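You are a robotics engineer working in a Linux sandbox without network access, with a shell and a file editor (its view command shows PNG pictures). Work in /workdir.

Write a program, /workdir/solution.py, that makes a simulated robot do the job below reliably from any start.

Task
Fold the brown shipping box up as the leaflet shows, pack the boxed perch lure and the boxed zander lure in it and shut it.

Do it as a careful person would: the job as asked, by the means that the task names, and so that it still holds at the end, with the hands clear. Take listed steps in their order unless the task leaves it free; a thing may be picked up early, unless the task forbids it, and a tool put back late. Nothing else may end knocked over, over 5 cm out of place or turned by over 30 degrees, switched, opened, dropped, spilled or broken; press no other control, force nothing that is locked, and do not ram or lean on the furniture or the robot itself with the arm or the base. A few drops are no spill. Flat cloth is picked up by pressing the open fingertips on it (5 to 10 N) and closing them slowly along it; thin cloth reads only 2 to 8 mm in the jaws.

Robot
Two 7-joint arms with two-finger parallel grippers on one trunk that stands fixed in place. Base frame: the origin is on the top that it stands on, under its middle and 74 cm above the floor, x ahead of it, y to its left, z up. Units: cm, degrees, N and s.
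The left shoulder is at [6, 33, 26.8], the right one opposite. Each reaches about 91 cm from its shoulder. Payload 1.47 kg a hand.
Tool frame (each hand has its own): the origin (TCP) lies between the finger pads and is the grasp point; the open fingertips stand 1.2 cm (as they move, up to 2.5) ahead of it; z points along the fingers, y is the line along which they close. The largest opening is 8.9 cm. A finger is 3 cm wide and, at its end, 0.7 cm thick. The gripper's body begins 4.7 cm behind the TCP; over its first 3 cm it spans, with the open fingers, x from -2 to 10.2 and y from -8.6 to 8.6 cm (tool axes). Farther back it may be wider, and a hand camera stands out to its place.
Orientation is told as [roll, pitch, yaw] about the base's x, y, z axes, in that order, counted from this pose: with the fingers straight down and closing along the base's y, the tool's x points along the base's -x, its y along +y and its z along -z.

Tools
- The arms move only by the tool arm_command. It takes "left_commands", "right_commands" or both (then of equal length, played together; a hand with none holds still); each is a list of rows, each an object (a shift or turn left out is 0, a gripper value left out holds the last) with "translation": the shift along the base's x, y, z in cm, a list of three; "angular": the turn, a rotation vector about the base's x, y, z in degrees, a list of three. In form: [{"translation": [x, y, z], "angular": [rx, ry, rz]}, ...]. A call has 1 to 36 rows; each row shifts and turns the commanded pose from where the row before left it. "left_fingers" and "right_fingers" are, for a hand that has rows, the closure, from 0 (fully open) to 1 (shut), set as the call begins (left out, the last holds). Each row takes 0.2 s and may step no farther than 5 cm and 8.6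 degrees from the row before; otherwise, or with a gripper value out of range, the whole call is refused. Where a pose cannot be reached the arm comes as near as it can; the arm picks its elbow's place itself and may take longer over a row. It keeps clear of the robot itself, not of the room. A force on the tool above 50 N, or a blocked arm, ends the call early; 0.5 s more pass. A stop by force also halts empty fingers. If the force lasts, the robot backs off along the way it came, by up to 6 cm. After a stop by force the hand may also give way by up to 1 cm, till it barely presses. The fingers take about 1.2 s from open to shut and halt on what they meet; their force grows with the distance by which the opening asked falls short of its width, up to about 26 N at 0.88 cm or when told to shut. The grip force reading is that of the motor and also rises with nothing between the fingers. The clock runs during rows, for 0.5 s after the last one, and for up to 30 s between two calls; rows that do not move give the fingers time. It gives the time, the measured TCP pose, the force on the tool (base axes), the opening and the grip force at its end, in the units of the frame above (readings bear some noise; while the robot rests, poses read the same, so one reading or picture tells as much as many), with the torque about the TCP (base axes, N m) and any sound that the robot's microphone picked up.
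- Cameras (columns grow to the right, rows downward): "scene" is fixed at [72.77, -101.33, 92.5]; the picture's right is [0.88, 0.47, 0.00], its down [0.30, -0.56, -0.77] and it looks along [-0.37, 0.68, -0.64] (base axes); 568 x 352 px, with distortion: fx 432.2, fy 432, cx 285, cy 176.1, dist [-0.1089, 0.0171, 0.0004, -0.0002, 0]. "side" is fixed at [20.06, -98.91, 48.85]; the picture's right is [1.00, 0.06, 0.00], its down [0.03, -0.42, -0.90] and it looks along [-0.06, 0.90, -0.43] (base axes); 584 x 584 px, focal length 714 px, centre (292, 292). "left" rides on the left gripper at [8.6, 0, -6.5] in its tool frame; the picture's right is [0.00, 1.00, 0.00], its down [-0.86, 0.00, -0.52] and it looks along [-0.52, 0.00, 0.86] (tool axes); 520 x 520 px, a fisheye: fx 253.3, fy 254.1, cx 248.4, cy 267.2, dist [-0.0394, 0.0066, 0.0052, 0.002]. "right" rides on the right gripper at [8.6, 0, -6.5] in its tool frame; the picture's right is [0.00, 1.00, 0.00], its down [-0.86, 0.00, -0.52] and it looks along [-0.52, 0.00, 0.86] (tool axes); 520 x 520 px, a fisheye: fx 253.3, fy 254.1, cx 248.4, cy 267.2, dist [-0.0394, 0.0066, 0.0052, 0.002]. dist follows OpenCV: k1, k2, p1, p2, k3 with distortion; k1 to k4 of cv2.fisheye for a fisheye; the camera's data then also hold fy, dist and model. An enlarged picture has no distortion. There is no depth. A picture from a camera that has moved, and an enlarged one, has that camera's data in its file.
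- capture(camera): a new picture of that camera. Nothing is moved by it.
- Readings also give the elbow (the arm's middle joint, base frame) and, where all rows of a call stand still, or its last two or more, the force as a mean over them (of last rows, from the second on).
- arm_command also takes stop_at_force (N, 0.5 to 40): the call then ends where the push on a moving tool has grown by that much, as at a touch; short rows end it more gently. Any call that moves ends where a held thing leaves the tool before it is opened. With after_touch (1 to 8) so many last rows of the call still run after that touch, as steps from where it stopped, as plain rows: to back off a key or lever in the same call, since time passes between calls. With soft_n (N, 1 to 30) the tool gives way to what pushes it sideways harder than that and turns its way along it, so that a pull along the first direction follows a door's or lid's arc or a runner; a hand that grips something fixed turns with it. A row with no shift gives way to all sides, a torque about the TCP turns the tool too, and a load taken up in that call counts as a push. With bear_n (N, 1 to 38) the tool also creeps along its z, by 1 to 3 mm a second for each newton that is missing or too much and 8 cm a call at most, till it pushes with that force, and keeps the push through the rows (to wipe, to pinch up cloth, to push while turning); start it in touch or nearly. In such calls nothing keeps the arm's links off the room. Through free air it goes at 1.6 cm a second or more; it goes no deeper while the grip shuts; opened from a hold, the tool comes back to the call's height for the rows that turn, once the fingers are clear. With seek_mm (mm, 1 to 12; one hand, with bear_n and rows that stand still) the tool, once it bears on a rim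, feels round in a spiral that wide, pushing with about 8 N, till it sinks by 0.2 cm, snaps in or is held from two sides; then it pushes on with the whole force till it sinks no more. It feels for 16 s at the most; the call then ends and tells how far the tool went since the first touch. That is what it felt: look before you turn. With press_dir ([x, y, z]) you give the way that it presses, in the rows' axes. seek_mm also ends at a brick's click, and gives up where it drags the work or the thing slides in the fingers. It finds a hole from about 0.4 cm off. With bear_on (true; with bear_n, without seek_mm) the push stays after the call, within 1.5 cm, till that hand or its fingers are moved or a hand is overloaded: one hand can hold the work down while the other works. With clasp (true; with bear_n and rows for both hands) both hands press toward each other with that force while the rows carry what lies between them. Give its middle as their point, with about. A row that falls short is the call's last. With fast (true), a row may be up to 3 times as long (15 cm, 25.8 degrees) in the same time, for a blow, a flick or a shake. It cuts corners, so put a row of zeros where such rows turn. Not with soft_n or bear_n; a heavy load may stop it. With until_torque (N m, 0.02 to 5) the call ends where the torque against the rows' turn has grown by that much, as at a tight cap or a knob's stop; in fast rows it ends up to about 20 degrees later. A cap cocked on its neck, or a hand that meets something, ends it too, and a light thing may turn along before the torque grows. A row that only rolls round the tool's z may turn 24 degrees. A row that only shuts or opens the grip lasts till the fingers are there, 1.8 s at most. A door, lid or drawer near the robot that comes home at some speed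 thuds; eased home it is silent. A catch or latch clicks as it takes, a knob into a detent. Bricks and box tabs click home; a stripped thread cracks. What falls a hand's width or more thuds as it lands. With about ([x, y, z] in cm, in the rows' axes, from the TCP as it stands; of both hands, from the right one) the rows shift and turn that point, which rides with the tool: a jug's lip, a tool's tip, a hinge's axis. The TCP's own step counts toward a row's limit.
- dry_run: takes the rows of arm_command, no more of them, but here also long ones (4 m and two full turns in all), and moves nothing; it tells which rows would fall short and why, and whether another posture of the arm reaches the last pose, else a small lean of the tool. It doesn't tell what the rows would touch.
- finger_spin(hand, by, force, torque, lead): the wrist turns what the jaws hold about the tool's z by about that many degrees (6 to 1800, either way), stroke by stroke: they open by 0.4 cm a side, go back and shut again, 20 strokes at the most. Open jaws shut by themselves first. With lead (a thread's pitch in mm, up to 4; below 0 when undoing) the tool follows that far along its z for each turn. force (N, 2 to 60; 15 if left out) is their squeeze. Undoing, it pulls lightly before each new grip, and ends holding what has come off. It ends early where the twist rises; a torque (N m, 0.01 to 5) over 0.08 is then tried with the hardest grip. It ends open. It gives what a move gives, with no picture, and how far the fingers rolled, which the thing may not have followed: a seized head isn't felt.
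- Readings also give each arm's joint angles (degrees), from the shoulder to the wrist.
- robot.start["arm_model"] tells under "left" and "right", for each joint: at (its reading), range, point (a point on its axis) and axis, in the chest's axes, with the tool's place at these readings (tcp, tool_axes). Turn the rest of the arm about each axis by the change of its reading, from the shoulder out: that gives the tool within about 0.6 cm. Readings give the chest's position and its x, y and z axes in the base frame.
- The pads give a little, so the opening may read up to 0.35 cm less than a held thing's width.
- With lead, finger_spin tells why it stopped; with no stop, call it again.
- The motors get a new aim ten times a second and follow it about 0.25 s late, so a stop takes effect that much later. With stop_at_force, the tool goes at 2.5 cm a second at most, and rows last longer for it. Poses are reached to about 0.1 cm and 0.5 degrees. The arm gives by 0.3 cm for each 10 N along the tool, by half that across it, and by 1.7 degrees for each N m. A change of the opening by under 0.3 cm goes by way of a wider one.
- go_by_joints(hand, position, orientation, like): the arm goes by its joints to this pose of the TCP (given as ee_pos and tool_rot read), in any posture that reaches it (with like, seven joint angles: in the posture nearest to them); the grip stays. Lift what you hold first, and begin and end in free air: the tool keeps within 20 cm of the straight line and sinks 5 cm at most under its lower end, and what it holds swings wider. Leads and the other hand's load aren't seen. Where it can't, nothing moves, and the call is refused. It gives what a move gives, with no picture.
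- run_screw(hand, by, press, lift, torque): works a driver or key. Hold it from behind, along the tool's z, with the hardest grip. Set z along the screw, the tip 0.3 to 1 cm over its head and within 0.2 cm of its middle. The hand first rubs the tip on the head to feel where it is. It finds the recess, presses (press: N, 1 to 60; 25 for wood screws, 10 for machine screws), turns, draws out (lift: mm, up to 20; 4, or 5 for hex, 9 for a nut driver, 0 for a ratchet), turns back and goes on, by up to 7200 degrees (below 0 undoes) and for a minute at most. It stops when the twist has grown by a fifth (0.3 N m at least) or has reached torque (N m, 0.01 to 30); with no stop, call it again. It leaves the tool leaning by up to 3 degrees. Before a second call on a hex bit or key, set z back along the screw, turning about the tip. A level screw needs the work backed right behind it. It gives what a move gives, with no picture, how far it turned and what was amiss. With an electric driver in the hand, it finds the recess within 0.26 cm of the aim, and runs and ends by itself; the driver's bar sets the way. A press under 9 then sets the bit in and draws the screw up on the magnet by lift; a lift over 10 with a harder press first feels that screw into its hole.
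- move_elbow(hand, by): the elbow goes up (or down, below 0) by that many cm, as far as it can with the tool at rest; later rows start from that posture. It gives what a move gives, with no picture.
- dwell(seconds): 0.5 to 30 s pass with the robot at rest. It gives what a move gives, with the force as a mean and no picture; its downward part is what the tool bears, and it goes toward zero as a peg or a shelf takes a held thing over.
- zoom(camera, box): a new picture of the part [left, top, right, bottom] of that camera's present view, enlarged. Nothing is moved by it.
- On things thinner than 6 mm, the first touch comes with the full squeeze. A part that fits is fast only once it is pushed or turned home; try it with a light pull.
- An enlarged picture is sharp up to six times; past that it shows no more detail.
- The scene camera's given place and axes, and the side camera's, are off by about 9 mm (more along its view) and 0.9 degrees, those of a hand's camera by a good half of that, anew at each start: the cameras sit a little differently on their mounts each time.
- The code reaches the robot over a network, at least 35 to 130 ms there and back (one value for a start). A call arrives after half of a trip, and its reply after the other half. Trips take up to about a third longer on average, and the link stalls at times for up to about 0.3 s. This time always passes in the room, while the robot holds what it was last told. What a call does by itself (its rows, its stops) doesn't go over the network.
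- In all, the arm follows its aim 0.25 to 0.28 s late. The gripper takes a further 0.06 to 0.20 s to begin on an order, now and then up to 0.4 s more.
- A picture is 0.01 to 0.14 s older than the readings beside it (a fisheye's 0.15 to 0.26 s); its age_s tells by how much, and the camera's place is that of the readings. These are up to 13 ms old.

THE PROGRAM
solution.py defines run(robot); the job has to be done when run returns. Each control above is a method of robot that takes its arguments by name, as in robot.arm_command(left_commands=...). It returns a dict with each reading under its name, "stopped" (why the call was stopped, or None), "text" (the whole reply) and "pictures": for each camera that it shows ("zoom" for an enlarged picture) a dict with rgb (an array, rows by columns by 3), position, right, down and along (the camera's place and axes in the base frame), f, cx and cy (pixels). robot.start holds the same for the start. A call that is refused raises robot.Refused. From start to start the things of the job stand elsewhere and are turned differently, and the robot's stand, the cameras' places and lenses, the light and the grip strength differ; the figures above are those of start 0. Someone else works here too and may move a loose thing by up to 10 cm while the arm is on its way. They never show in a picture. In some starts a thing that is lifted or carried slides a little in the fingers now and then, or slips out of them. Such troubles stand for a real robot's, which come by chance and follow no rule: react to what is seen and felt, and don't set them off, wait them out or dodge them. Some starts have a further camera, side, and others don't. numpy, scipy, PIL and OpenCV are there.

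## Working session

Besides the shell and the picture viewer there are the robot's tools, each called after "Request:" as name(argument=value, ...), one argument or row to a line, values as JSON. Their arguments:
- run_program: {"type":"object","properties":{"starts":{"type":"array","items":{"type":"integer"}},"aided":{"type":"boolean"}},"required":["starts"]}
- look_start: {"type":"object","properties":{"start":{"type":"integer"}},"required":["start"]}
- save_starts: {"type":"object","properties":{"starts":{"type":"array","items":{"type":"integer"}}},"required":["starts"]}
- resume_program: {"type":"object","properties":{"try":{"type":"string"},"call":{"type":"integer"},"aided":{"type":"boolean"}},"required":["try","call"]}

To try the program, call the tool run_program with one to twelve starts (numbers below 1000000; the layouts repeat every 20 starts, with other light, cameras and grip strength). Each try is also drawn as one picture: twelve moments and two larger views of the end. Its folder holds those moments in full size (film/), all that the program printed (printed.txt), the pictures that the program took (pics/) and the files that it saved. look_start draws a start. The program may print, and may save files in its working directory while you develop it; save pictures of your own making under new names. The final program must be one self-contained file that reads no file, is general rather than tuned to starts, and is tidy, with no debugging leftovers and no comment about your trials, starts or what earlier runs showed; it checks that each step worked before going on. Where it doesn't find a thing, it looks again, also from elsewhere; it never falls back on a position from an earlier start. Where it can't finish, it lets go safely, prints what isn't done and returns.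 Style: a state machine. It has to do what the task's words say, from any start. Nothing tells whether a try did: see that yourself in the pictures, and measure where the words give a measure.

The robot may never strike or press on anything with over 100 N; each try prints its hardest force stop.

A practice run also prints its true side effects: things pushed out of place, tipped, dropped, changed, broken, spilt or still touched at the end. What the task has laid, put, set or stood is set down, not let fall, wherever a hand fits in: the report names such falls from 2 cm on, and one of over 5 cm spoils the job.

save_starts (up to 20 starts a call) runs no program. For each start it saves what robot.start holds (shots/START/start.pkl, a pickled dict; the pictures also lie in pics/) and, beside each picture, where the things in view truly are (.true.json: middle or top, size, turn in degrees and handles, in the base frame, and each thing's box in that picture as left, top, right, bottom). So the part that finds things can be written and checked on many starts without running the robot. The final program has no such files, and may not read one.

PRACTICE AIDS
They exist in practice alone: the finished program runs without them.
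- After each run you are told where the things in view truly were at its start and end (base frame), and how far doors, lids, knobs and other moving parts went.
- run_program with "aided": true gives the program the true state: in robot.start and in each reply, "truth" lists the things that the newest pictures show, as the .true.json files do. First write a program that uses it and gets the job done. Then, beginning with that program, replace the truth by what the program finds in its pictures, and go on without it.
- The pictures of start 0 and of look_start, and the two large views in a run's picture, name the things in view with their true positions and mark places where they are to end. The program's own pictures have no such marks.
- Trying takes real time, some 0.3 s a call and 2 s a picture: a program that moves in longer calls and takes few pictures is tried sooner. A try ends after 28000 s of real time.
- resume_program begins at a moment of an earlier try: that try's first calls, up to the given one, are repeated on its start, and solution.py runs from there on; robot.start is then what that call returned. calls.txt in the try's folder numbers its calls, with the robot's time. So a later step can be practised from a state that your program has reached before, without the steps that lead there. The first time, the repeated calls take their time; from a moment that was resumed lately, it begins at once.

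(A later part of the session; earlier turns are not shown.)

```bash
cd /workdir; cat dev/src/a_*.py dev/src/b_*.py dev/src/c_*.py
```

```text
"""Folds the brown shipping box, packs the perch and the zander lure and shuts the lid.

Lengths are in cm, angles in degrees, forces in N; a pose is a 4 x 4 matrix.
The box's own axes: x to its right side, y to its back wall, z up, from the middle of its floor.
"""
import itertools
import math
from collections import Counter
from contextlib import suppress
from dataclasses import dataclass, field, replace
from functools import partial

import cv2
import numpy as np
from scipy import ndimage, sparse
from scipy.sparse.csgraph import dijkstra
from scipy.spatial import cKDTree
from scipy.spatial.transform import Rotation

X, Y, Z = np.eye(3)


class Setback(Exception):
    """A step did not go as planned; the job looks again and carries on from what it sees."""
    hands = ()


class OutOfReach(Setback):
    """The robot would not take one of these hands where it was sent."""

    def __init__(self, hands):
        super().__init__(f'the {" or ".join(hands)} hand cannot go there')
        self.hands = list(hands)


class Stuck(Exception):
    """The job cannot be finished."""


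# ---------------------------------------------------------------- geometry

def vec(*values):
    return np.array(values, float)


def dot(a, b):
    return np.einsum('...i,...i', a, b)


def length(a):
    return np.sqrt(dot(a, a))


def unit(a):
    return a / (length(a)[..., None] + 1e-12)


def cos_sin(angle):
    return np.cos(np.radians(angle)), np.sin(np.radians(angle))


def wrap(angle):
    return (angle + 180) % 360 - 180


def shift(offset):
    pose = np.tile(np.eye(4), np.shape(offset)[:-1] + (1, 1))
    pose[..., :3, 3] = offset
    return pose


def turn(axis, angle, about=None):
    """The turn(s) by `angle` round a unit axis through `about`."""
    c, s = (np.asarray(v)[..., None, None] for v in cos_sin(angle))
    k = np.zeros((4, 4))
    k[:3, :3] = np.cross(np.eye(3), axis)
    pose = np.eye(4) + s * k + (1 - c) * (k @ k)
    return pose if about is None else shift(about) @ pose @ shift(-about)


def placed(place):
    """The pose(s) of something that lies on the table at (x, y, yaw)."""
    place = np.asarray(place, float)
    return shift(place * (1, 1, 0)) @ turn(Z, place[..., 2])


def apply(pose, points):
    return points @ np.swapaxes(pose[..., :3, :3], -1, -2) + pose[..., None, :3, 3]


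def position(pose):
    return pose[..., :3, 3]


def motion(start, end):
    """The shift and the rotation vector that lead from one pose to another."""
    spin = Rotation.from_matrix(end[..., :3, :3] @ np.swapaxes(start[..., :3, :3], -1, -2))
    return position(end) - position(start), spin.as_rotvec(degrees=True)


def moved(pose, offset, spin):
    result = shift(position(pose) + offset)
    result[..., :3, :3] = Rotation.from_rotvec(spin, degrees=True).as_matrix() @ pose[..., :3, :3]
    return result


def strides(start, end, step, angle):
    """How many moves of at most `step` and `angle` it takes from some poses to others."""
    offset, spin = motion(start, end)
    return max(1, math.ceil(max(length(offset).max() / step, length(spin).max() / angle) - 1e-6))


def filled_in(way, step, angle):
    result = [way[0]]
    for start, end in zip(way, way[1:]):
        (offset, spin), n = motion(start, end), strides(start, end, step, angle)
        result += [moved(start, offset * i / n, spin * i / n) for i in range(1, n + 1)]
    return np.array(result)


def thinned(way, step, angle):
    result = [way[0]]
    for poses in way[1:-1]:
        if strides(result[-1], poses, step, angle) > 1:
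            result.append(poses)
    return np.array(result + [way[-1]])


def side_by_side(ways):
    """Several ways as one list of moments; a way that is shorter stays at its end."""
    return [np.array([way[min(i, len(way) - 1)] for way in ways]) for i in range(max(map(len, ways)))]


def block(xs, ys, zs):
    return vec(*itertools.product(xs, ys, zs))


def segment_distance(points, start, end):
    along = np.clip(dot(points - start, end - start) / dot(end - start, end - start), 0, 1)
    return length(points - start - along[..., None] * (end - start))
# ---------------------------------------------------------------- the robot's shape and reach

SIDE = {'left': 1, 'right': -1}
OTHER = {'left': 'right', 'right': 'left'}
SHOULDER = {hand: vec(6, 33 * side, 26.8) for hand, side in SIDE.items()}
LINKS = vec((0, 0, 0), (0, 0, 29.3), (5.25, 0, 0), (-7.75, 0, 34.25), (0, 0, 0), (-7.6, 0, 9.7), (0, 0, 15))
LOWEST_JOINTS = vec(-170, -110, -170, 55, -170, -90, -170)
HIGHEST_JOINTS = vec(170, 110, 170, 166, 170, 150, 170)
FINGERS_DOWN = np.diag([-1., 1, -1, 1])
WIDEST = 8.9
PAD = 1.55

# Balls that cover the left arm, whose mirror image is the right: (frame, x, y, z, radius).
# Frames 0 to 6 ride on the joints, 7 is the tool.
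BALLS = vec((1, 0, 0, 0, 6.5), (1, 0, -8, 0, 5.2), (1, 0, -8, 10, 4.8), (1, 0, 0, 14, 5.8), (1, 0, 0, 26, 5.5),
            (3, 0, 6, 0, 5.2), (3, 0, -0.5, 0, 5.2), (3, -6.5, 6.5, 8, 4.6), (3, -7.7, 0, 13, 5.5),
            (4, 0, 0, -11, 5.5), (4, 0, 3, 0, 4.5), (4, 0, -3, 0, 4.5), (5, -7.6, 0, 0, 4.5), (5, -7.6, 0, 6, 4.2),
            (7, 0, 0, -15, 4), (7, 0, 2, -11, 3.4), (7, 0, -2, -11, 3.4), (7, 0, 3, -6, 2.8), (7, 0, -3, -6, 2.8),
            (7, -4.4, 0, -10.1, 2.2), (7, 9.2, 0, -8.3, 2.4), (7, 0, 0, -2.5, 2.2), (7, 0, 0, 0.8, 1.7))
BALL_FRAME, RADIUS = BALLS[:, 0].astype(int), BALLS[:, 4]
OPEN_KNUCKLES = vec((0, 7, -4.5), (0, -7, -4.5))
UPPER_ARM, LOWER_ARM, WRIST_AND_HAND, HAND = slice(0, 5), slice(5, None), slice(10, None), slice(14, None)

# The parts of the robot that never move: (one end, other end, radius).
STAND = [(vec(0, 0, -5), vec(0, 0, 4), 5), (vec(-10, 0, 10), vec(5, 0, 10), 3.2), (vec(0, 0, 10), vec(0, 0, 120), 2),
         (vec(6, 33, -5), vec(6, 33, 18), 6), (vec(6, -33, -5), vec(6, -33, 18), 6)]


def tip_ahead(opening):
    """How far the fingertips stand ahead of the TCP, from the fingers' linkage."""
    angle = math.acos((opening / 2 - 0.9) / 5.5) - math.atan2(4.204, 3.547)
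    return 3.547 * math.sin(angle) + 4.204 * math.cos(angle) - 2.99


def finger(point, out, lean=0, corner=0, tilt=0, opening=0):
    """The tool pose with the fingertips at `point` and the camera toward `out`.

    The hand leans toward `out` by `lean` and is tilted round `out` by `tilt`, which leaves the lower tip at that height;
    `corner` picks the pad's edge that is at the point: -1 away from the camera, 1 toward it.
    """
    pose = np.eye(4)
    pose[:3, :3] = np.column_stack([out, np.cross(-Z, out), -Z])
    tip = vec(corner * PAD, 0, tip_ahead(opening))
    rise = (opening / 2 + 0.68) * abs(cos_sin(tilt)[1])
    return shift(point + rise * Z) @ turn(out, tilt) @ turn(np.cross(Z, out), lean) @ pose @ shift(-tip)


def arm_frames(hand, joints):
    pose, frames = shift(SHOULDER[hand]), []
    for j, link in enumerate(LINKS):
        pose = pose @ turn(Y if j % 2 else -SIDE[hand] * Z, joints[..., j])
        frames.append(pose)
        pose = pose @ shift(link)
    return np.stack(frames + [pose @ turn(Z, 180)], -3)


def tool_pose(hand, joints):
    return arm_frames(hand, joints)[..., 7, :, :]


def arm_balls(hand, joints):
    frames = arm_frames(hand, joints)[..., BALL_FRAME, :3, :]
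    return dot(frames[..., :3], BALLS[:, None, 1:4] * (1, SIDE[hand], 1)) + frames[..., 3]


def joints_for(hand, pose, swivel, wrist, shoulder=-1):
    """The joints for a tool pose, with the elbow swung inboard by `swivel`.

    `wrist` and `shoulder` (1 or -1) pick among the ways to bend these joints; wrist -1 reaches nearer.
    """
    tool_x, tool_z = pose[..., :3, 0], pose[..., :3, 2]
    swivel, wrist, shoulder = (np.asarray(value)[..., None] for value in (swivel, wrist, shoulder))
    flange = position(pose) - 24.7 * tool_z - SHOULDER[hand]
    centre = flange - wrist * 7.6 * unit(flange * (1, 1, 0))
    upper, fore = 29.77, 35.12
    c, s = cos_sin(swivel * SIDE[hand])
    for _ in range(7):
        bend = np.arccos(np.clip((dot(centre, centre) - upper ** 2 - fore ** 2) / (2 * upper * fore), -1, 1))
        elbow = bend + math.radians(22.91)
        rise = (math.radians(10.16) + np.arctan2(fore * np.sin(bend), upper + fore * np.cos(bend)))[..., None]
        line = unit(centre)
        level = unit(np.cross(Z, line))
        y4 = c * level + s * np.cross(line, level)
        up = np.cross(line, y4)
        z5 = line * np.cos(rise - elbow[..., None]) + up * np.sin(rise - elbow[..., None])
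        y6 = wrist * unit(np.cross(z5, tool_z))
        x6 = np.cross(y6, tool_z)
        before, centre = centre, flange + 7.6 * x6
    z3 = line * np.cos(rise) + up * np.sin(rise)
    y2 = shoulder * unit(np.cross(Z, z3))
    sign = -SIDE[hand]
    joints = np.degrees(np.stack([
        sign * np.arctan2(-y2[..., 0], y2[..., 1]), shoulder[..., 0] * np.arccos(np.clip(z3[..., 2], -1, 1)),
        sign * np.arctan2(-dot(y4, np.cross(y2, z3)), dot(y4, y2)), elbow,
        sign * np.arctan2(-dot(y6, np.cross(y4, z5)), dot(y6, y4)), wrist[..., 0] * np.arccos(np.clip(dot(z5, tool_z), -1, 1)),
        sign * np.arctan2(-dot(tool_x, y6), -dot(tool_x, x6))], -1))
    return np.where(length(centre - before)[..., None] < 0.5, joints, 180.)


def postures(hand, pose):
    joints = joints_for(hand, pose, *block((0, 12, 24, 36, 50, 65), (1, -1), (1, -1)).T)
    return joints[joint_room(joints) > 0]


def follow(hand, joints, poses):
    """The joints along the tool's way when the arm turns them as little as it can, for several first postures."""
    way = []
    for n, pose in enumerate(poses):
        for _ in range(0 if n and np.allclose(pose, poses[n - 1]) else 3):
            frames = arm_frames(hand, joints)
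            offset, spin = motion(frames[:, 7], pose)
            axes = np.stack([frames[:, j, :3, 1] if j % 2 else -SIDE[hand] * frames[:, j, :3, 2] for j in range(7)], 1)
            effect = np.concatenate([np.cross(axes, position(frames[:, 7:]) - position(frames[:, :7])), 20 * axes], 2)
            error = np.concatenate([offset, 20 * np.radians(spin)], 1)[..., None]
            change = effect @ np.linalg.solve(effect.transpose(0, 2, 1) @ effect + 0.5 * np.eye(6), error)
            joints = joints + np.degrees(change[..., 0])
        way.append(np.where(length(error[..., 0])[:, None] < 0.6, joints, 180.))
    return np.stack(way, 1)


def stays_level(hand, starts, ends):
    """For each start, whether the hand can carry a load from there to one of the ends; the robot will not tip a load."""
    pointing = tool_pose(hand, np.linspace(starts[:, None], np.reshape(ends, (1, -1, 7)), 7))[..., 2, 2]
    return (pointing < np.maximum(pointing[0], pointing[-1]) + 0.08).all(0).any(-1)


def joint_room(joints):
    """The room to the nearest joint limit; 3 degrees count as much as 1 cm."""
    return np.minimum(joints - LOWEST_JOINTS, HIGHEST_JOINTS - joints).min(-1) / 3


def wrist_room(joints):
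    """The room to a stretched wrist, where the arm follows a way badly."""
    return (np.abs(joints[..., 5]) - 10) / 3


def ball_gaps(balls, others, mine=slice(None), theirs=slice(None)):
    a, b = balls[..., mine, :], others[..., theirs, :]
    squares = dot(a, a)[..., :, None] + dot(b, b)[..., None, :] - 2 * a @ np.swapaxes(b, -1, -2)
    return np.sqrt(np.abs(squares)) - RADIUS[mine, None] - RADIUS[theirs]


def stand_distance(points):
    return np.min([segment_distance(points, start, end) - radius for start, end, radius in STAND], 0)


def own_room(balls):
    """How clear an arm is of the robot's stand and of itself."""
    stand = (stand_distance(balls[..., LOWER_ARM, :]) - RADIUS[LOWER_ARM]).min(-1)
    return np.minimum(stand, ball_gaps(balls, balls, WRIST_AND_HAND, UPPER_ARM).min((-1, -2))) - 1


def mutual_room(balls, others, together):
    """How clear the arms are of each other. Hands that work `together` have ways laid out to miss each other."""
    gaps = ball_gaps(balls, others) - 1.5
    if together:
        gaps[..., HAND.start - 2:, HAND.start - 2:] = np.inf
    return gaps.min((-1, -2))


# ---------------------------------------------------------------- driving the robot

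class Hands:
    """Sends moves as poses and keeps the latest readings."""

    def __init__(self, robot):
        self.robot = robot
        self.reading = robot.start
        self.heard = ''
        self.aim = {hand: self.pose(hand) for hand in SIDE}

    def pose(self, hand):
        pose = shift(vec(*self.reading[hand + '_ee_pos']))
        pose[:3, :3] = Rotation.from_euler('xyz', self.reading[hand + '_tool_rot'], degrees=True).as_matrix()
        return pose @ FINGERS_DOWN

    def joints(self, hand):
        return vec(*self.reading[hand + '_joint angles'])

    def force(self, hand):
        return vec(*self.reading[hand + '_force'])

    def opening(self, hand):
        return float(np.clip(self.reading[hand + '_opening'], 0, WIDEST))

    def call(self, tool, **arguments):
        try:
            reply = getattr(self.robot, tool)(**arguments)
        except self.robot.Refused as refusal:
            if 'hand' in arguments:
                raise OutOfReach([arguments['hand']]) from None
            raise Setback(f'{tool} was refused: {refusal}') from None
        if 'left_ee_pos' in reply:
            self.reading = reply
        self.heard += str(reply.get('heard') or '')
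        return reply

    @staticmethod
    def rows(way):
        return [{'translation': offset.tolist(), 'angular': spin.tolist()} for offset, spin in zip(*motion(way[:-1], way[1:]))]

    def check_reach(self, ways):
        """Asks the robot whether the hands can go these ways."""
        some = {hand: way[np.linspace(0, len(way) - 1, min(len(way), 36)).astype(int)] for hand, way in ways.items()}
        reply = self.call('dry_run', **{hand + '_commands': self.rows(np.array([self.aim[hand], *way])) for hand, way in some.items()})
        short = [hand for hand in ways if f'{hand} hand would fall short' in reply['text']]
        if short:
            raise OutOfReach(short)

    def move(self, ways, step=3., angle=8., opening=None, rest=0, **options):
        """Plays the hands' lists of poses together. Returns whether a touch that was asked for ended it."""
        moments = filled_in(side_by_side([[self.aim[hand], *way] for hand, way in ways.items()]), step, angle)
        rows = {hand: self.rows(way) + [{'translation': [0, 0, 0]}] * rest for hand, way in zip(ways, moments.swapaxes(0, 1))}
        fingers = {hand + '_fingers': 1 - width / WIDEST for hand, width in (opening or {}).items()}
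        for first in range(0, max(map(len, rows.values())), 36):
            commands = {hand + '_commands': listed[first:first + 36] for hand, listed in rows.items()}
            reply = self.call('arm_command', **commands, **(fingers if first == 0 else {}), **options)
            short = 'out of reach' in reply['text']
            if short or reply['stopped']:
                self.aim.update({hand: self.pose(hand) for hand in ways})
                if short:
                    raise OutOfReach(ways)
                if 'stop_at_force' not in options or 'blocked' in reply['stopped']:
                    raise Setback(reply['stopped'])
                return True
        self.aim.update({hand: self.pose(hand) if 'bear_n' in options else way[-1] for hand, way in ways.items()})
        return False

    def open(self, widths):
        """Sets the fingers of the hands that are not that wide open already."""
        widths = {hand: width for hand, width in widths.items() if abs(width - self.opening(hand)) > 0.3}
        if widths:
            self.move({hand: [self.aim[hand]] for hand in widths}, opening=widths, rest=4)

    def jump(self, hand, joints, pose=None):
        """Goes straight by the joints."""
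        pose = tool_pose(hand, joints) if pose is None else pose
        angles = Rotation.from_matrix((pose @ FINGERS_DOWN)[:3, :3]).as_euler('xyz', degrees=True)
        reply = self.call('go_by_joints', hand=hand, position=position(pose).tolist(),
                          orientation=angles.tolist(), like=joints.tolist())
        self.aim[hand] = self.pose(hand) if reply['stopped'] else pose
        if reply['stopped']:
            raise Setback(reply['stopped'])

    def wait(self, seconds):
        self.call('dwell', seconds=seconds)
        self.aim.update({hand: self.pose(hand) for hand in SIDE if length(self.force(hand)) < 2.5})
# ---------------------------------------------------------------- the room and ways through it

MAP_CORNER, MAP_SHAPE = vec(-45, -90), (125, 181)
MAP = np.stack([*np.indices(MAP_SHAPE) + MAP_CORNER[:, None, None], np.zeros(MAP_SHAPE)], -1)
TALL, LOW = 28, 3


def signed_distance(inside):
    """For each map cell, how far it lies outside the marked cells."""
    if not inside.any():
        return np.full(MAP_SHAPE, 100.)
    return np.where(inside, 0.5 - ndimage.distance_transform_edt(inside), ndimage.distance_transform_edt(~inside) - 0.5)


def cells_at(points):
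    cells = np.zeros(MAP_SHAPE, bool)
    cells[tuple(np.clip(np.round(points[:, :2] - MAP_CORNER), 0, np.subtract(MAP_SHAPE, 1)).astype(int).T)] = True
    return cells


def on_map(values, points):
    cells = np.moveaxis(points[..., :2] - MAP_CORNER, -1, 0)
    return ndimage.map_coordinates(values, cells.reshape(2, -1), order=1, mode='nearest').reshape(cells.shape[1:])


class Room:
    """Distances to the table's edge, to walls and shelves, to the tall, leaning leaflet and to the low board with the lures."""

    def __init__(self, hands):
        self.off_table = np.full(MAP_SHAPE, -100.)
        self.tall, self.low = signed_distance(MAP[..., 0] > 49), np.full(MAP_SHAPE, 100.)
        self.leaning = np.zeros(3)
        self.span = [max(45, np.max(side * arm_balls(hand, hands.joints(hand))[1:, 1] + RADIUS[1:] - 1)) for hand, side in SIDE.items()]
        self.enclose(*self.span)

    def enclose(self, left, right, furniture=False):
        x, y = MAP[..., 0], MAP[..., 1]
        self.walls = signed_distance((y > left) | (y < -right) | (x < -23) | furniture)

    def clearance(self, balls, picking=False):
        balls, radius = balls[..., 1:, :], RADIUS[1:]
        z = balls[..., 2]
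        tall = np.maximum(on_map(self.tall, balls - z[..., None] * self.leaning), z - TALL) - 1.5
        low = np.maximum(on_map(self.low, balls), z - LOW) - 0.7
        if picking:
            low[..., -2:] = np.inf
        return (np.min([on_map(self.walls, balls), tall, low], 0) - radius).min(-1)


def straight_enough(hand, start, end):
    """Whether the robot takes this move by the joints as it is, without a way round of its own."""
    way = position(tool_pose(hand, np.linspace(start, end, 12)))
    return segment_distance(way, way[0], way[-1] + 1e-3).max() < 15 and way[:, 2].min() > min(way[[0, -1], 2]) - 3.5


def route(start, goal, clearance):
    """Joint waypoints from start to goal that keep clear, by two points on the way at most; None if there are none."""
    lacking = np.minimum(clearance(np.array([start, goal])), 0)

    def free(starts, ends):
        (starts, ends), live = np.broadcast_arrays(starts, ends), np.arange(max(len(starts), len(ends)))
        for steps in (1, 5, 30):
            joints = starts[live] + np.linspace(1, 0, steps, endpoint=False)[:, None, None] * (ends - starts)[live]
            nearness = np.clip(1.3 - length(joints[..., None, :] - (start, goal)) / 40, 0, 1)
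            live = live[(clearance(joints) > nearness @ lacking - 0.3).all((0, 2))] if len(live) else live
        return live

    if len(free(start[None], goal[None])):
        return [goal]
    random = np.random.default_rng(0)
    for spread in (8, 16, 25, 35, 50):
        vias = start + random.uniform(0, 1, (200, 1)) * (goal - start) + random.normal(0, spread, (200, 7))
        a, b = (vias[part.ravel()] for part in np.meshgrid(free(start[None], vias), free(goal[None], vias)))
        shortest = np.argsort(length(a - start) + length(b - a) + length(goal - b) + 40 * (a != b).any(1))[:200]
        for n in shortest[free(a[shortest], b[shortest])]:
            return [a[n], b[n], goal][int(np.array_equal(a[n], b[n])):]
    return None


def travel(hands, hand, waypoints, pose):
    legs = [hands.joints(hand), *waypoints]
    while len(legs) > 1:
        if straight_enough(hand, legs[0], legs[1]):
            legs.pop(0)
            hands.jump(hand, legs[0], pose if len(legs) == 1 else None)
        else:
            legs.insert(1, (legs[0] + legs[1]) / 2)
```

```bash
cd /workdir; cat dev/src/f_*.py dev/src/g_*.py
```

```text
# ---------------------------------------------------------------- mapping the table

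def disc(radius):
    return cv2.getStructuringElement(cv2.MORPH_ELLIPSE, (2 * radius + 1,) * 2)


def hull(cells):
    result = np.zeros(MAP_SHAPE, np.uint8)
    if cells.any():
        cv2.fillConvexPoly(result, cv2.convexHull(np.argwhere(cells)[:, ::-1].astype(np.int32)), 1)
    return result > 0


def map_table(eyes, pictures, things, walled):
    """The table is the convex patch of its own colour round the robot's feet.

    The wall at one end looks much like it, and a lamp tints the other end.
    """
    outward = -walled * MAP[..., 1]
    bare = ndimage.binary_opening(eyes.evidence('table', pictures, 0, np.clip(outward / 400, 0, 0.15)) > 0.3, disc(1)) & (outward > -46)
    feet = segment_distance(MAP, SHOULDER['left'] * (1, 1, 0), SHOULDER['right'] * (1, 1, 0)) < 6
    labels = ndimage.label(bare | feet | things)[0]
    return hull((labels == labels[feet][0]) & (bare | feet))


def map_leaflet(pictures, free):
    """The leaflet stands on, or hides, the largest patch of cells that the pictures show as covered with print."""
    printed = np.zeros(MAP_SHAPE, bool)
    for picture in pictures:
        lines = cv2.dilate(cv2.morphologyEx(picture.bright, cv2.MORPH_BLACKHAT, disc(3)), disc(2))
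        values, shown = picture.at(lines * cv2.erode(picture.clear, disc(4), borderValue=0), MAP)
        printed |= shown & free & (values > 0.17)
    labels, count = ndimage.label(ndimage.binary_dilation(printed, disc(5)))
    sizes = np.bincount(labels[printed], minlength=count + 1)
    return ndimage.binary_dilation(hull(printed & (labels == sizes.argmax()) & (sizes.max() > 60)), np.ones((1, 7)))


def chart(room, eyes, pictures, box, board):
    """Enters the table's edge, the leaflet, the board, the wall and the shelves into the room's maps.

    The board lies at the end of the table that meets the wall. At the other end, shelves stand beside its rear half.
    """
    things, walled = box.footprint(3) | board.footprint(3), np.sign(board.place[1])
    table = map_table(eyes, pictures, things, walled)
    feet = np.min([length((MAP - shoulder)[..., :2]) for shoulder in SHOULDER.values()], 0) < 11
    room.off_table = signed_distance(table)
    middle = ndimage.binary_erosion(table, disc(2)) & (np.abs(MAP[..., 1]) < 44)
    room.tall = signed_distance(map_leaflet(pictures, middle & ~things & ~feet))
    room.low, room.leaning = signed_distance(board.footprint()), -0.42 * walled * X
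    frontward, outward = walled * MAP[..., 0], -walled * MAP[..., 1]
    end = np.median(np.where(table, outward, 0).max(1)[table.any(1)])
    shelves = (outward > max(end - 1, 39)) & (frontward < frontward[table].max() - 43)
    wall = max(room.span[int(walled < 0)], np.max(-outward[room.low < 0]) + 4.5)
    room.enclose(*(wall, 65)[::int(walled)], shelves)
# ---------------------------------------------------------------- how each step is done
# A recipe tells a crew its poses in the axes of the thing worked on. It is rehearsed first and then played.

WORKER, HELPER = 'worker', 'helper'
WALL = 6.1
GRIP_DEPTH = 1.4
DRAG_SHARE = 0.7

# Grips on a lure's case: (cm off its middle, slant along it). Only the first lets the fingers pass between the back ears.
GRIPS = [(0, 0), (0, -18), (-4.5, 0), (-4.5, -18), (0, 15), (4.5, 0), (-4.5, -30)]


def backed(pose, distance=12):
    return pose @ shift(-distance * Z)


def beside(hinge, out, tilt=0):
    """Poses of an upright finger with a corner of its tip `r` out from a hinge and `z` above the table."""
    return lambda r, z, lean=0, corner=-1: finger(hinge + r * out + z * Z, out, lean, corner, tilt)


def on_panel(angle, reach):
    """Where the underside of a folded panel is, `reach` from its hinge: (out, up)."""
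    c, s = cos_sin(angle)
    return reach * c + 0.15 * s, 0.15 + reach * s - 0.15 * c


def holding(x, y, camera, lean=np.zeros(3)):
    """A finger that holds the card down at (x, y); `lean` is a level vector as long as the hand's angle from upright."""
    point = vec(x, y, 0.3)
    return turn(np.cross(Z, unit(lean)), length(lean), point) @ finger(point, camera)


def lift_by_edge(crew, at, out, width, start, end, preload, tighten):
    """Presses a fingertip against a panel's edge and takes it up along its arc, from `start` to `end` degrees."""
    r, rise = width * vec(*cos_sin(max(start, 0)))
    crew.lower(WORKER, at(r + 0.8, 0.6))
    crew.work(at(r + 0.8, -0.9), step=0.1, stop_at_force=2)
    table = -0.9 + crew.shortfall()[2]
    r -= 0.2
    for _ in range(5):
        crew.work(at(r, table - 0.03), step=0.2, rest=2)
        missing = preload - crew.push(out)
        if missing < 1.5:
            break
        r -= np.clip(missing / 25, 0.1, 0.5)
    radius, first = math.hypot(r, rise), math.atan2(rise, r)
    angles = np.degrees(first + np.r_[0.21:2.6:0.21, 2.85:radius:0.33] / radius)
    arc = [on_panel(angle, radius - np.interp(angle, (0, 56, 85), (0, tighten, 0))) for angle in [*angles[angles < end - 1], end]]
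    crew.work(*[at(r, table - rise + z) for r, z in arc])


def crease(crew, panel, hinge, out, width, top, force, holder, tilt):
    """Raises a panel and bends it on to `top` degrees; the card springs back by some two fifths of that."""
    at, start, reach = beside(hinge, out, tilt), crew.angle(panel), 0.7 * width
    crew.begin(at(width + 1.5, 10), backed(holder))
    crew.hold(holder, force)
    if start < 38:
        # The fingertip ends wedged on the cut edge, and has to let go before it can push the panel's face.
        lift_by_edge(crew, at, out, width, start, 85, preload=12, tighten=0.3)
        crew.work(at(1, width + 1.3), at(width + 0.6, width + 1.3), step=0.8)
    crew.lower(WORKER, at(width + 0.6, 0.45 * width))
    arc = [at(*on_panel(angle, reach), 8 * (angle - 90) / (top - 90)) for angle in np.linspace(90, top, 8)]
    crew.work(at(0.6 * width, 0.45 * width), at(0.25 * width, reach), *arc, step=0.6)
    crew.wait(4)
    crew.work(*arc[-2::-1], at(1, reach), at(2.5, 5), at(2.5, 9), at(-1, 13), step=1.5)
    crew.let_up(holder)


def fold_ear(crew, u, v, holder, spin):
    """Sweeps an ear inward, then sets its side upright again."""
    def side(r, z):
        return beside(9.4 * u * X, u * X)(r, z) @ turn(Z, spin)

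    def at(x, y, z=0.7):
        return finger(vec(u * x, v * (y + 0.63), z), u * X, tilt=-22 * u * v) @ turn(Z, spin)

    def behind(angle):
        along, inward = on_panel(angle, 4.3)
        return at(9.55 - inward - PAD, 6.3 + along)

    crew.begin(at(16.5, 9.5, 9), backed(holder))
    crew.hold(holder, 22)
    crew.lower(WORKER, at(16.5, 9.5))
    crew.work(at(12, 10.2), at(10, 10.4), at(8.2, 9.9), at(6.8, 8.6), *map(behind, np.linspace(90, 154, 7)), step=1)
    crew.wait(4)
    crew.work(*map(behind, np.linspace(140, 80, 5)), at(4.5, 8.5, 9), side(2.5, 10), side(2.5, 4), step=1.4)
    crew.work(side(-0.3, 4), step=1, rest=6)
    crew.work(side(2, 4), side(3, 12), step=1.5)
    crew.let_up(holder)


def roll_front(crew, u, holder):
    """Raises the front wall and rolls the inner wall over the ears, till its tabs wedge on the floor."""
    at = beside(vec(u, -6.65, 0), -Y)

    def rolling(angle):
        reach, lean = (np.interp(angle, (0, 45, 90, 120, 150), values) for values in ((4, 3.2, 4.2, 5, 5.75), (0, 0, 30, 27, 13)))
        c, s = cos_sin(angle)
        gap = 0.15 + PAD * abs(cos_sin(lean + angle - 90)[1])
        return at(-0.7 - reach * s + gap * c, 6.25 + reach * c + gap * s, lean, corner=0)

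    crew.begin(at(14.3, 10), backed(holder))
    crew.hold(holder, 34)
    lift_by_edge(crew, at, -Y, 12.8, crew.angle('front wall'), 55, preload=8.5, tighten=0.15)
    crew.work(at(6.3, 9.8), at(4.5, 9.5), at(3, 10), at(0.1, 10), step=0.6, rest=2)
    crew.work(*map(rolling, np.linspace(0, 150, 21)), step=0.5, angle=4, rest=2)
    crew.work(at(-3.1, 0.65, 8, 1), step=0.3, angle=3)
    # The tabs rub on the floor, and the box yields to the push as far as the holding hand does.
    crew.work(at(-2.5, 0.7, 6, 1), at(-1.8, 1.1, 2, 1), at(-0.5, 1.4, 0, 1), at(0.2, 1.5, 0, 1), step=0.12, rest=2)
    for more in (0.3, 0.6, 0.9):
        r = -crew.yielded()[1]
        crew.work(at(r + more, 1.6, 0, 1), step=0.1, rest=2)
        crew.work(at(r - 2.1, 1.55, 0, 1), step=0.15, rest=3)
        if not crew.resisted(Y, 1.3):
            break
    crew.work(at(r - 3, 2.5, 6, 1), at(r - 3, 7.5, 6, 1), at(0, 9.5, corner=0), step=1)
    crew.let_up(holder)


def fold_front(crew, u, way, holder):
    """Rolls the front wall in, squeezes its inner wall upright between the jaws and presses the tabs into their slots."""
    def at(x, z):
        return finger(vec(x, -6.3, z), way * X)

    if crew.angle('inner wall') < 80:
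        roll_front(crew, u, holder)
    else:
        crew.begin(at(u, 9.5))
    for x in (u, 0, -u):
        crew.work(at(x, 9.5), opening=6.5)
        crew.lower(WORKER, at(x, 1))
        crew.pinch(at(x, 1), 0.6, 1.3)
        crew.work(at(x, 1), opening=3, rest=2)
        crew.work(at(x, 8))
        crew.work(at(x, 7), opening=0, rest=3)
        crew.work(at(x, 5.8), step=0.15, rest=3)
        crew.work(at(x, 9.5))
        if crew.clicked():
            break
    crew.work(at(x, 13))


def raise_back(crew, u, holder):
    """Takes the lid by a wing and swings it up with the back wall; the wing pivots a little between the pads."""
    start = max(crew.angle('back wall'), 0)

    def at(angle, back=0):
        pinch = apply(turn(X, angle, vec(0, 6.65, 0.15)), vec((8.97 * u, 18.9, 3.3)))[0]
        return backed(finger(pinch, -Y, 0.75 * angle - 20), back - 1.8)

    crew.begin(at(start, 11), backed(holder), opening=2.6)
    crew.hold(holder, 22)
    crew.lower(WORKER, at(start))
    crew.pinch(at(start), 0.1, 0.8)
    crew.work(*map(at, np.linspace(start, 88, 22)))
    crew.wait(4)
    crew.work(*map(at, np.linspace(88, 52, 8)))
    crew.work(at(52), opening=2.6, rest=3)
    crew.work(at(52, 12))
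    crew.let_up(holder)


def shut_lid(crew, tilt):
    """One hand backs the front wall while the other brings the lid over; the first then tucks the flap in and presses."""
    def front(y, z, lean):
        return finger(vec(0, y, z), -Y, lean, corner=-1, tilt=-0.4 * tilt, opening=3)

    def under(wall, lid, lean, reach=3.8):
        y, z = WALL * vec(*cos_sin(wall)) + on_panel(wall + lid, reach)
        return finger(vec(0, 6.65 + y, z), Y, lean, corner=-1, tilt=tilt)

    def over(lid):
        return under(90, lid, max(28 - 0.4 * lid, 0))

    def on_flap(lid, flap, reach, gap=0):
        y, z = 12.25 * vec(*cos_sin(90 + lid)) + on_panel(90 + lid + flap, reach)
        return front(6.65 + y - gap, WALL + z, 5)

    low, flap = min(crew.angle('back wall'), 45) - 11, crew.angle('flap')
    crew.begin(shift(vec(0, 3, 10)) @ under(low, 0, 42, 14), front(-8.5, 12, 25), opening=0, helper_opening=3)
    crew.lower(HELPER, front(-8, 4.8, 25))
    crew.move({HELPER: [front(-6.85, 4.8, 25)]}, step=0.5)
    crew.work(under(low, 0, 42, 14), under(low + 2, 0, 42, 10.5), step=1.5)
    crew.work(under(45, 0, 42, 10.5), under(55, 0, 42, 9.5), under(65, 0, 42, 7), under(75, 1, 38, 4.5),
              under(83, 2, 33), under(90, 3, 28), step=0.8, rest=2)
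    crew.work(*map(over, np.linspace(6, 60, 17)), step=0.3, rest=8)
    crew.move({HELPER: [front(-10, 5.5, 22), front(-10, 11, 12), on_flap(60, flap - 15, 4.2, 1), on_flap(60, flap, 4.2)]},
              step=1.5, angle=5, rest=2)
    tuck = [(60, 88, 4.1), (60, 98, 3.9), (60, 110, 3.7), (63, 110, 3.5), (66, 109, 3.3), (70, 106, 3), (73, 103, 2.7)]
    crew.move({WORKER: [over(lid) for lid, _, _ in tuck] + [over(77)], HELPER: [on_flap(*each) for each in tuck]}, step=0.2, rest=2)
    crew.move({HELPER: [front(-6.6, 7.6, 8), front(-6.6, 12.5, 8), front(-4.4, 12.5, 8)]}, step=1)
    crew.move({HELPER: [front(-4.4, 9, 8)]}, step=0.4, rest=2)
    crew.work(shift(vec(0, 2, 6)) @ over(77), shift(vec(0, 4, 10)) @ over(77), step=1)
    crew.move({HELPER: [front(-4.4, 6.3, 8)]}, step=0.2)
    crew.wait(4)
    crew.move({HELPER: [front(-4.4, 7.3, 8)]}, step=0.2)
    crew.move({HELPER: [front(-6, 16, 8)]}, step=1.5)


def case_grip(way, grip):
    """The pose of a hand that grips across a case, with the camera one `way` along it."""
    offset, slant = grip
    return finger(vec(way * offset, 0, CASE[2] - GRIP_DEPTH + abs(slant) / 55), way * X, slant, opening=CASE[1])


def pick_case(crew, way, grip):
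    pose = case_grip(way, grip)
    crew.begin(shift(9 * Z) @ pose, opening=6.8)
    crew.lower(WORKER, pose)
    crew.pinch(pose, CASE[1] - 0.6, CASE[1] + 0.6)
    crew.work(shift(6 * Z) @ pose, step=1)


def put_case(crew, way, edge=CASE[1] / 2, lean=0, grip=GRIPS[0], slid=0):
    """Sets a case down on its back edge, the hand leaning clear of the front wall or of the case before it."""
    def at(y, z, lean=lean):
        return shift(vec(-slid, y, z)) @ turn(X, -lean) @ shift(-CASE[1] / 2 * Y) @ case_grip(way, grip)

    ahead = 0.4 * (edge > 3)
    crew.begin(at(edge - ahead, 9, 0))
    crew.work(at(edge - ahead, 7.5), angle=4)
    crew.lower(WORKER, at(edge - ahead, 4))
    crew.work(at(edge - ahead, 1.4), at(edge, 0.9), at(edge, -0.5), step=0.15, stop_at_force=2)
    down = shift(crew.shortfall()) @ at(edge, -0.5)
    crew.work(down, opening=CASE[1] + 0.8, rest=4)
    crew.work(backed(down, 3), step=0.5)
    crew.work(backed(down, 8), at(edge, 14, 0))


def either_way(recipe, **details):
    return [partial(recipe, way=way, **details) for way in (1, -1)]


def slide_box(crew, grip, way):
    """Takes the box by a raised wall and slides it over the table through the poses of `way`."""
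    crew.begin(backed(grip, 9), opening=3.6)
    crew.lower(WORKER, grip)
    crew.pinch(grip, 0.1, 1.3)
    crew.work(*way @ grip, step=1.6, angle=6, rest=2)
    crew.work(way[-1] @ grip, opening=3.6, rest=3)
    crew.work(way[-1] @ backed(grip, 11))


def drag_blank(crew, press, offset):
    """Draws the flat blank along under a fingertip, which gains on it as it goes."""
    end = shift(offset / DRAG_SHARE) @ press
    crew.begin(backed(press))
    crew.lower(WORKER, backed(press, 0.9))
    crew.land(WORKER, press, 8)
    crew.stands_on(end)
    crew.work(end, step=0.6, bear_n=8)
    crew.work(backed(end, 16))


def stand_by(crew, pose, helper=None):
    crew.begin(*[pose, helper][:1 + (helper is not None)], opening=WIDEST, helper_opening=WIDEST)


@dataclass
class Step:
    """A step, the recipes that can do it and the angles that it should leave.

    It is done when the angles are within `limits` and its `sound` was heard; `states` are the angles that a try may leave.
    """
    name: str
    recipes: list
    leaves: dict = field(default_factory=dict)
    limits: dict = field(default_factory=dict)
    states: list = ()
    sound: str = ''
    lure: str = None
    hands: tuple = tuple(SIDE)


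def swept(panel, low=0, step=5):
    return [{panel: angle} for angle in range(low, 111, step)]


def sideways_creases(u, y, **details):
    """Ways to crease a panel at the box's side, with the hands leaning apart or alike to suit where the arms come from."""
    ways = [(holding(-5 * u, y, -u * X, -10 * u * X), 0)]
    for v in (1, -1):
        ways += [(holding(-2.5 * u, y, -v * Y, 14 * v * Y), 15 * u * v), (holding(-4.2 * u, y, -v * Y, -14 * v * Y), 15 * u * v),
                 (holding(-4.2 * u, y, -v * Y, 14 * v * Y), 0)]
    return [partial(crease, out=u * X, holder=holder, tilt=tilt, **details) for holder, tilt in ways]


def side_step(side, u):
    panel = f'{side} side'
    recipes = sideways_creases(u, 0, panel=panel, hinge=9.4 * u * X, width=WALL, top=158, force=22)
    return Step(f'raise the {panel}', recipes, {panel: 88, **{f'{side} {end} ear': -24 for end in ALONG}}, {panel: (78, 110)}, swept(panel))


def ear_step(side, end):
    panel, u, v = f'{side} {end} ear', ACROSS[side], ALONG[end]
    ways = [(holding(-5 * u, 0, -u * X, -10 * u * X), 0), (holding(-5.3 * u, -1.3 * v, -u * X, vec(-2 * u, 12 * v, 0)), 0),
            (holding(-3 * u, -10.5 * v, v * Y), 180), (holding(3 * u, -10.5 * v, -v * Y, -14 * v * Y), 180)]
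    recipes = [partial(fold_ear, u=u, v=v, holder=holder, spin=spin) for holder, spin in ways]
    return Step(f'fold the {panel} in', recipes, {panel: 87}, {panel: (75, 110)}, swept(panel, -30))


def front_step():
    recipes = [partial(fold_front, u=u, way=way, holder=holder) for u in (1, -1) for way in (1, -1)
               for holder in (holding(-1.5 * u, 3.2, Y, vec(-8 * u, 12, 0)), holding(-u, 4, -u * X, 20 * Y))]
    leaves = {'front wall': 90, 'wall top': 82, 'inner wall': 98}
    states = [{'front wall': wall, 'wall top': curl, 'inner wall': curl} for wall in range(0, 78, 7) for curl in range(0, 61, 12)]
    return Step('fold the front wall', recipes, leaves, {'front wall': (80, 100), 'inner wall': (80, 120)}, [leaves, *states], 'click')


def wing_step(side, u):
    panel = f'{side} wing'
    recipes = sideways_creases(u, 20, panel=panel, hinge=vec(8.97 * u, 20.85, 0), width=5.28, top=162, force=26)
    return Step(f'crease the {panel}', recipes, {panel: 92}, {panel: (80, 115)}, swept(panel))


def flap_step():
    recipes = [partial(crease, panel='flap', hinge=vec(-2 * u, 25.05, 0), out=Y, width=5.25, top=138, force=30, holder=holder, tilt=0)
               for u in (1, -1) for holder in (holding(0.5 * u, 16.5, u * X, -18 * Y), holding(0, 16.5, -Y, -22 * Y))]
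    return Step('crease the flap', recipes, {'flap': 77}, {'flap': (60, 115)}, swept('flap'))


def back_step():
    recipes = [partial(raise_back, u=u, holder=holder) for u in (1, -1)
               for holder in (holding(-3 * u, -2, -Y, vec(-6 * u, -6, 0)), holding(-3 * u, -2, Y, -8 * Y), holding(-3.5 * u, -2, Y, vec(-2 * u, 10, 0)))]
    return Step('raise the back wall', recipes, {'back wall': 39}, {'back wall': (28, 110)}, swept('back wall', step=3))


def pack_step(lure, edge, lean):
    return Step(f'pack the {lure} lure', either_way(put_case, edge=edge, lean=lean), lure=lure)


def shut_step():
    leaves = {'back wall': 89, 'lid': 91, 'flap': 88}
    states = [{'back wall': wall, 'lid': lid, 'flap': 80} for wall in range(34, 95, 5) for lid in range(0, 85, 6)]
    return Step('shut the lid', [partial(shut_lid, tilt=tilt) for tilt in (0, 20, -20)], leaves,
                {'lid': (84, 100), 'back wall': (80, 98)}, [leaves, *states])


def stages():
    """The job's stages in their order; the steps within a stage may come in any order."""
    return [[side_step(side, u) for side, u in ACROSS.items()],
            [ear_step(side, end) for side in ACROSS for end in ALONG],
            [front_step()],
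            [*(wing_step(side, u) for side, u in ACROSS.items()), flap_step()],
            [back_step()],
            [pack_step('perch', 0.2, 20)],
            [pack_step('zander', 5.5, 15)],
            [shut_step()]]
```

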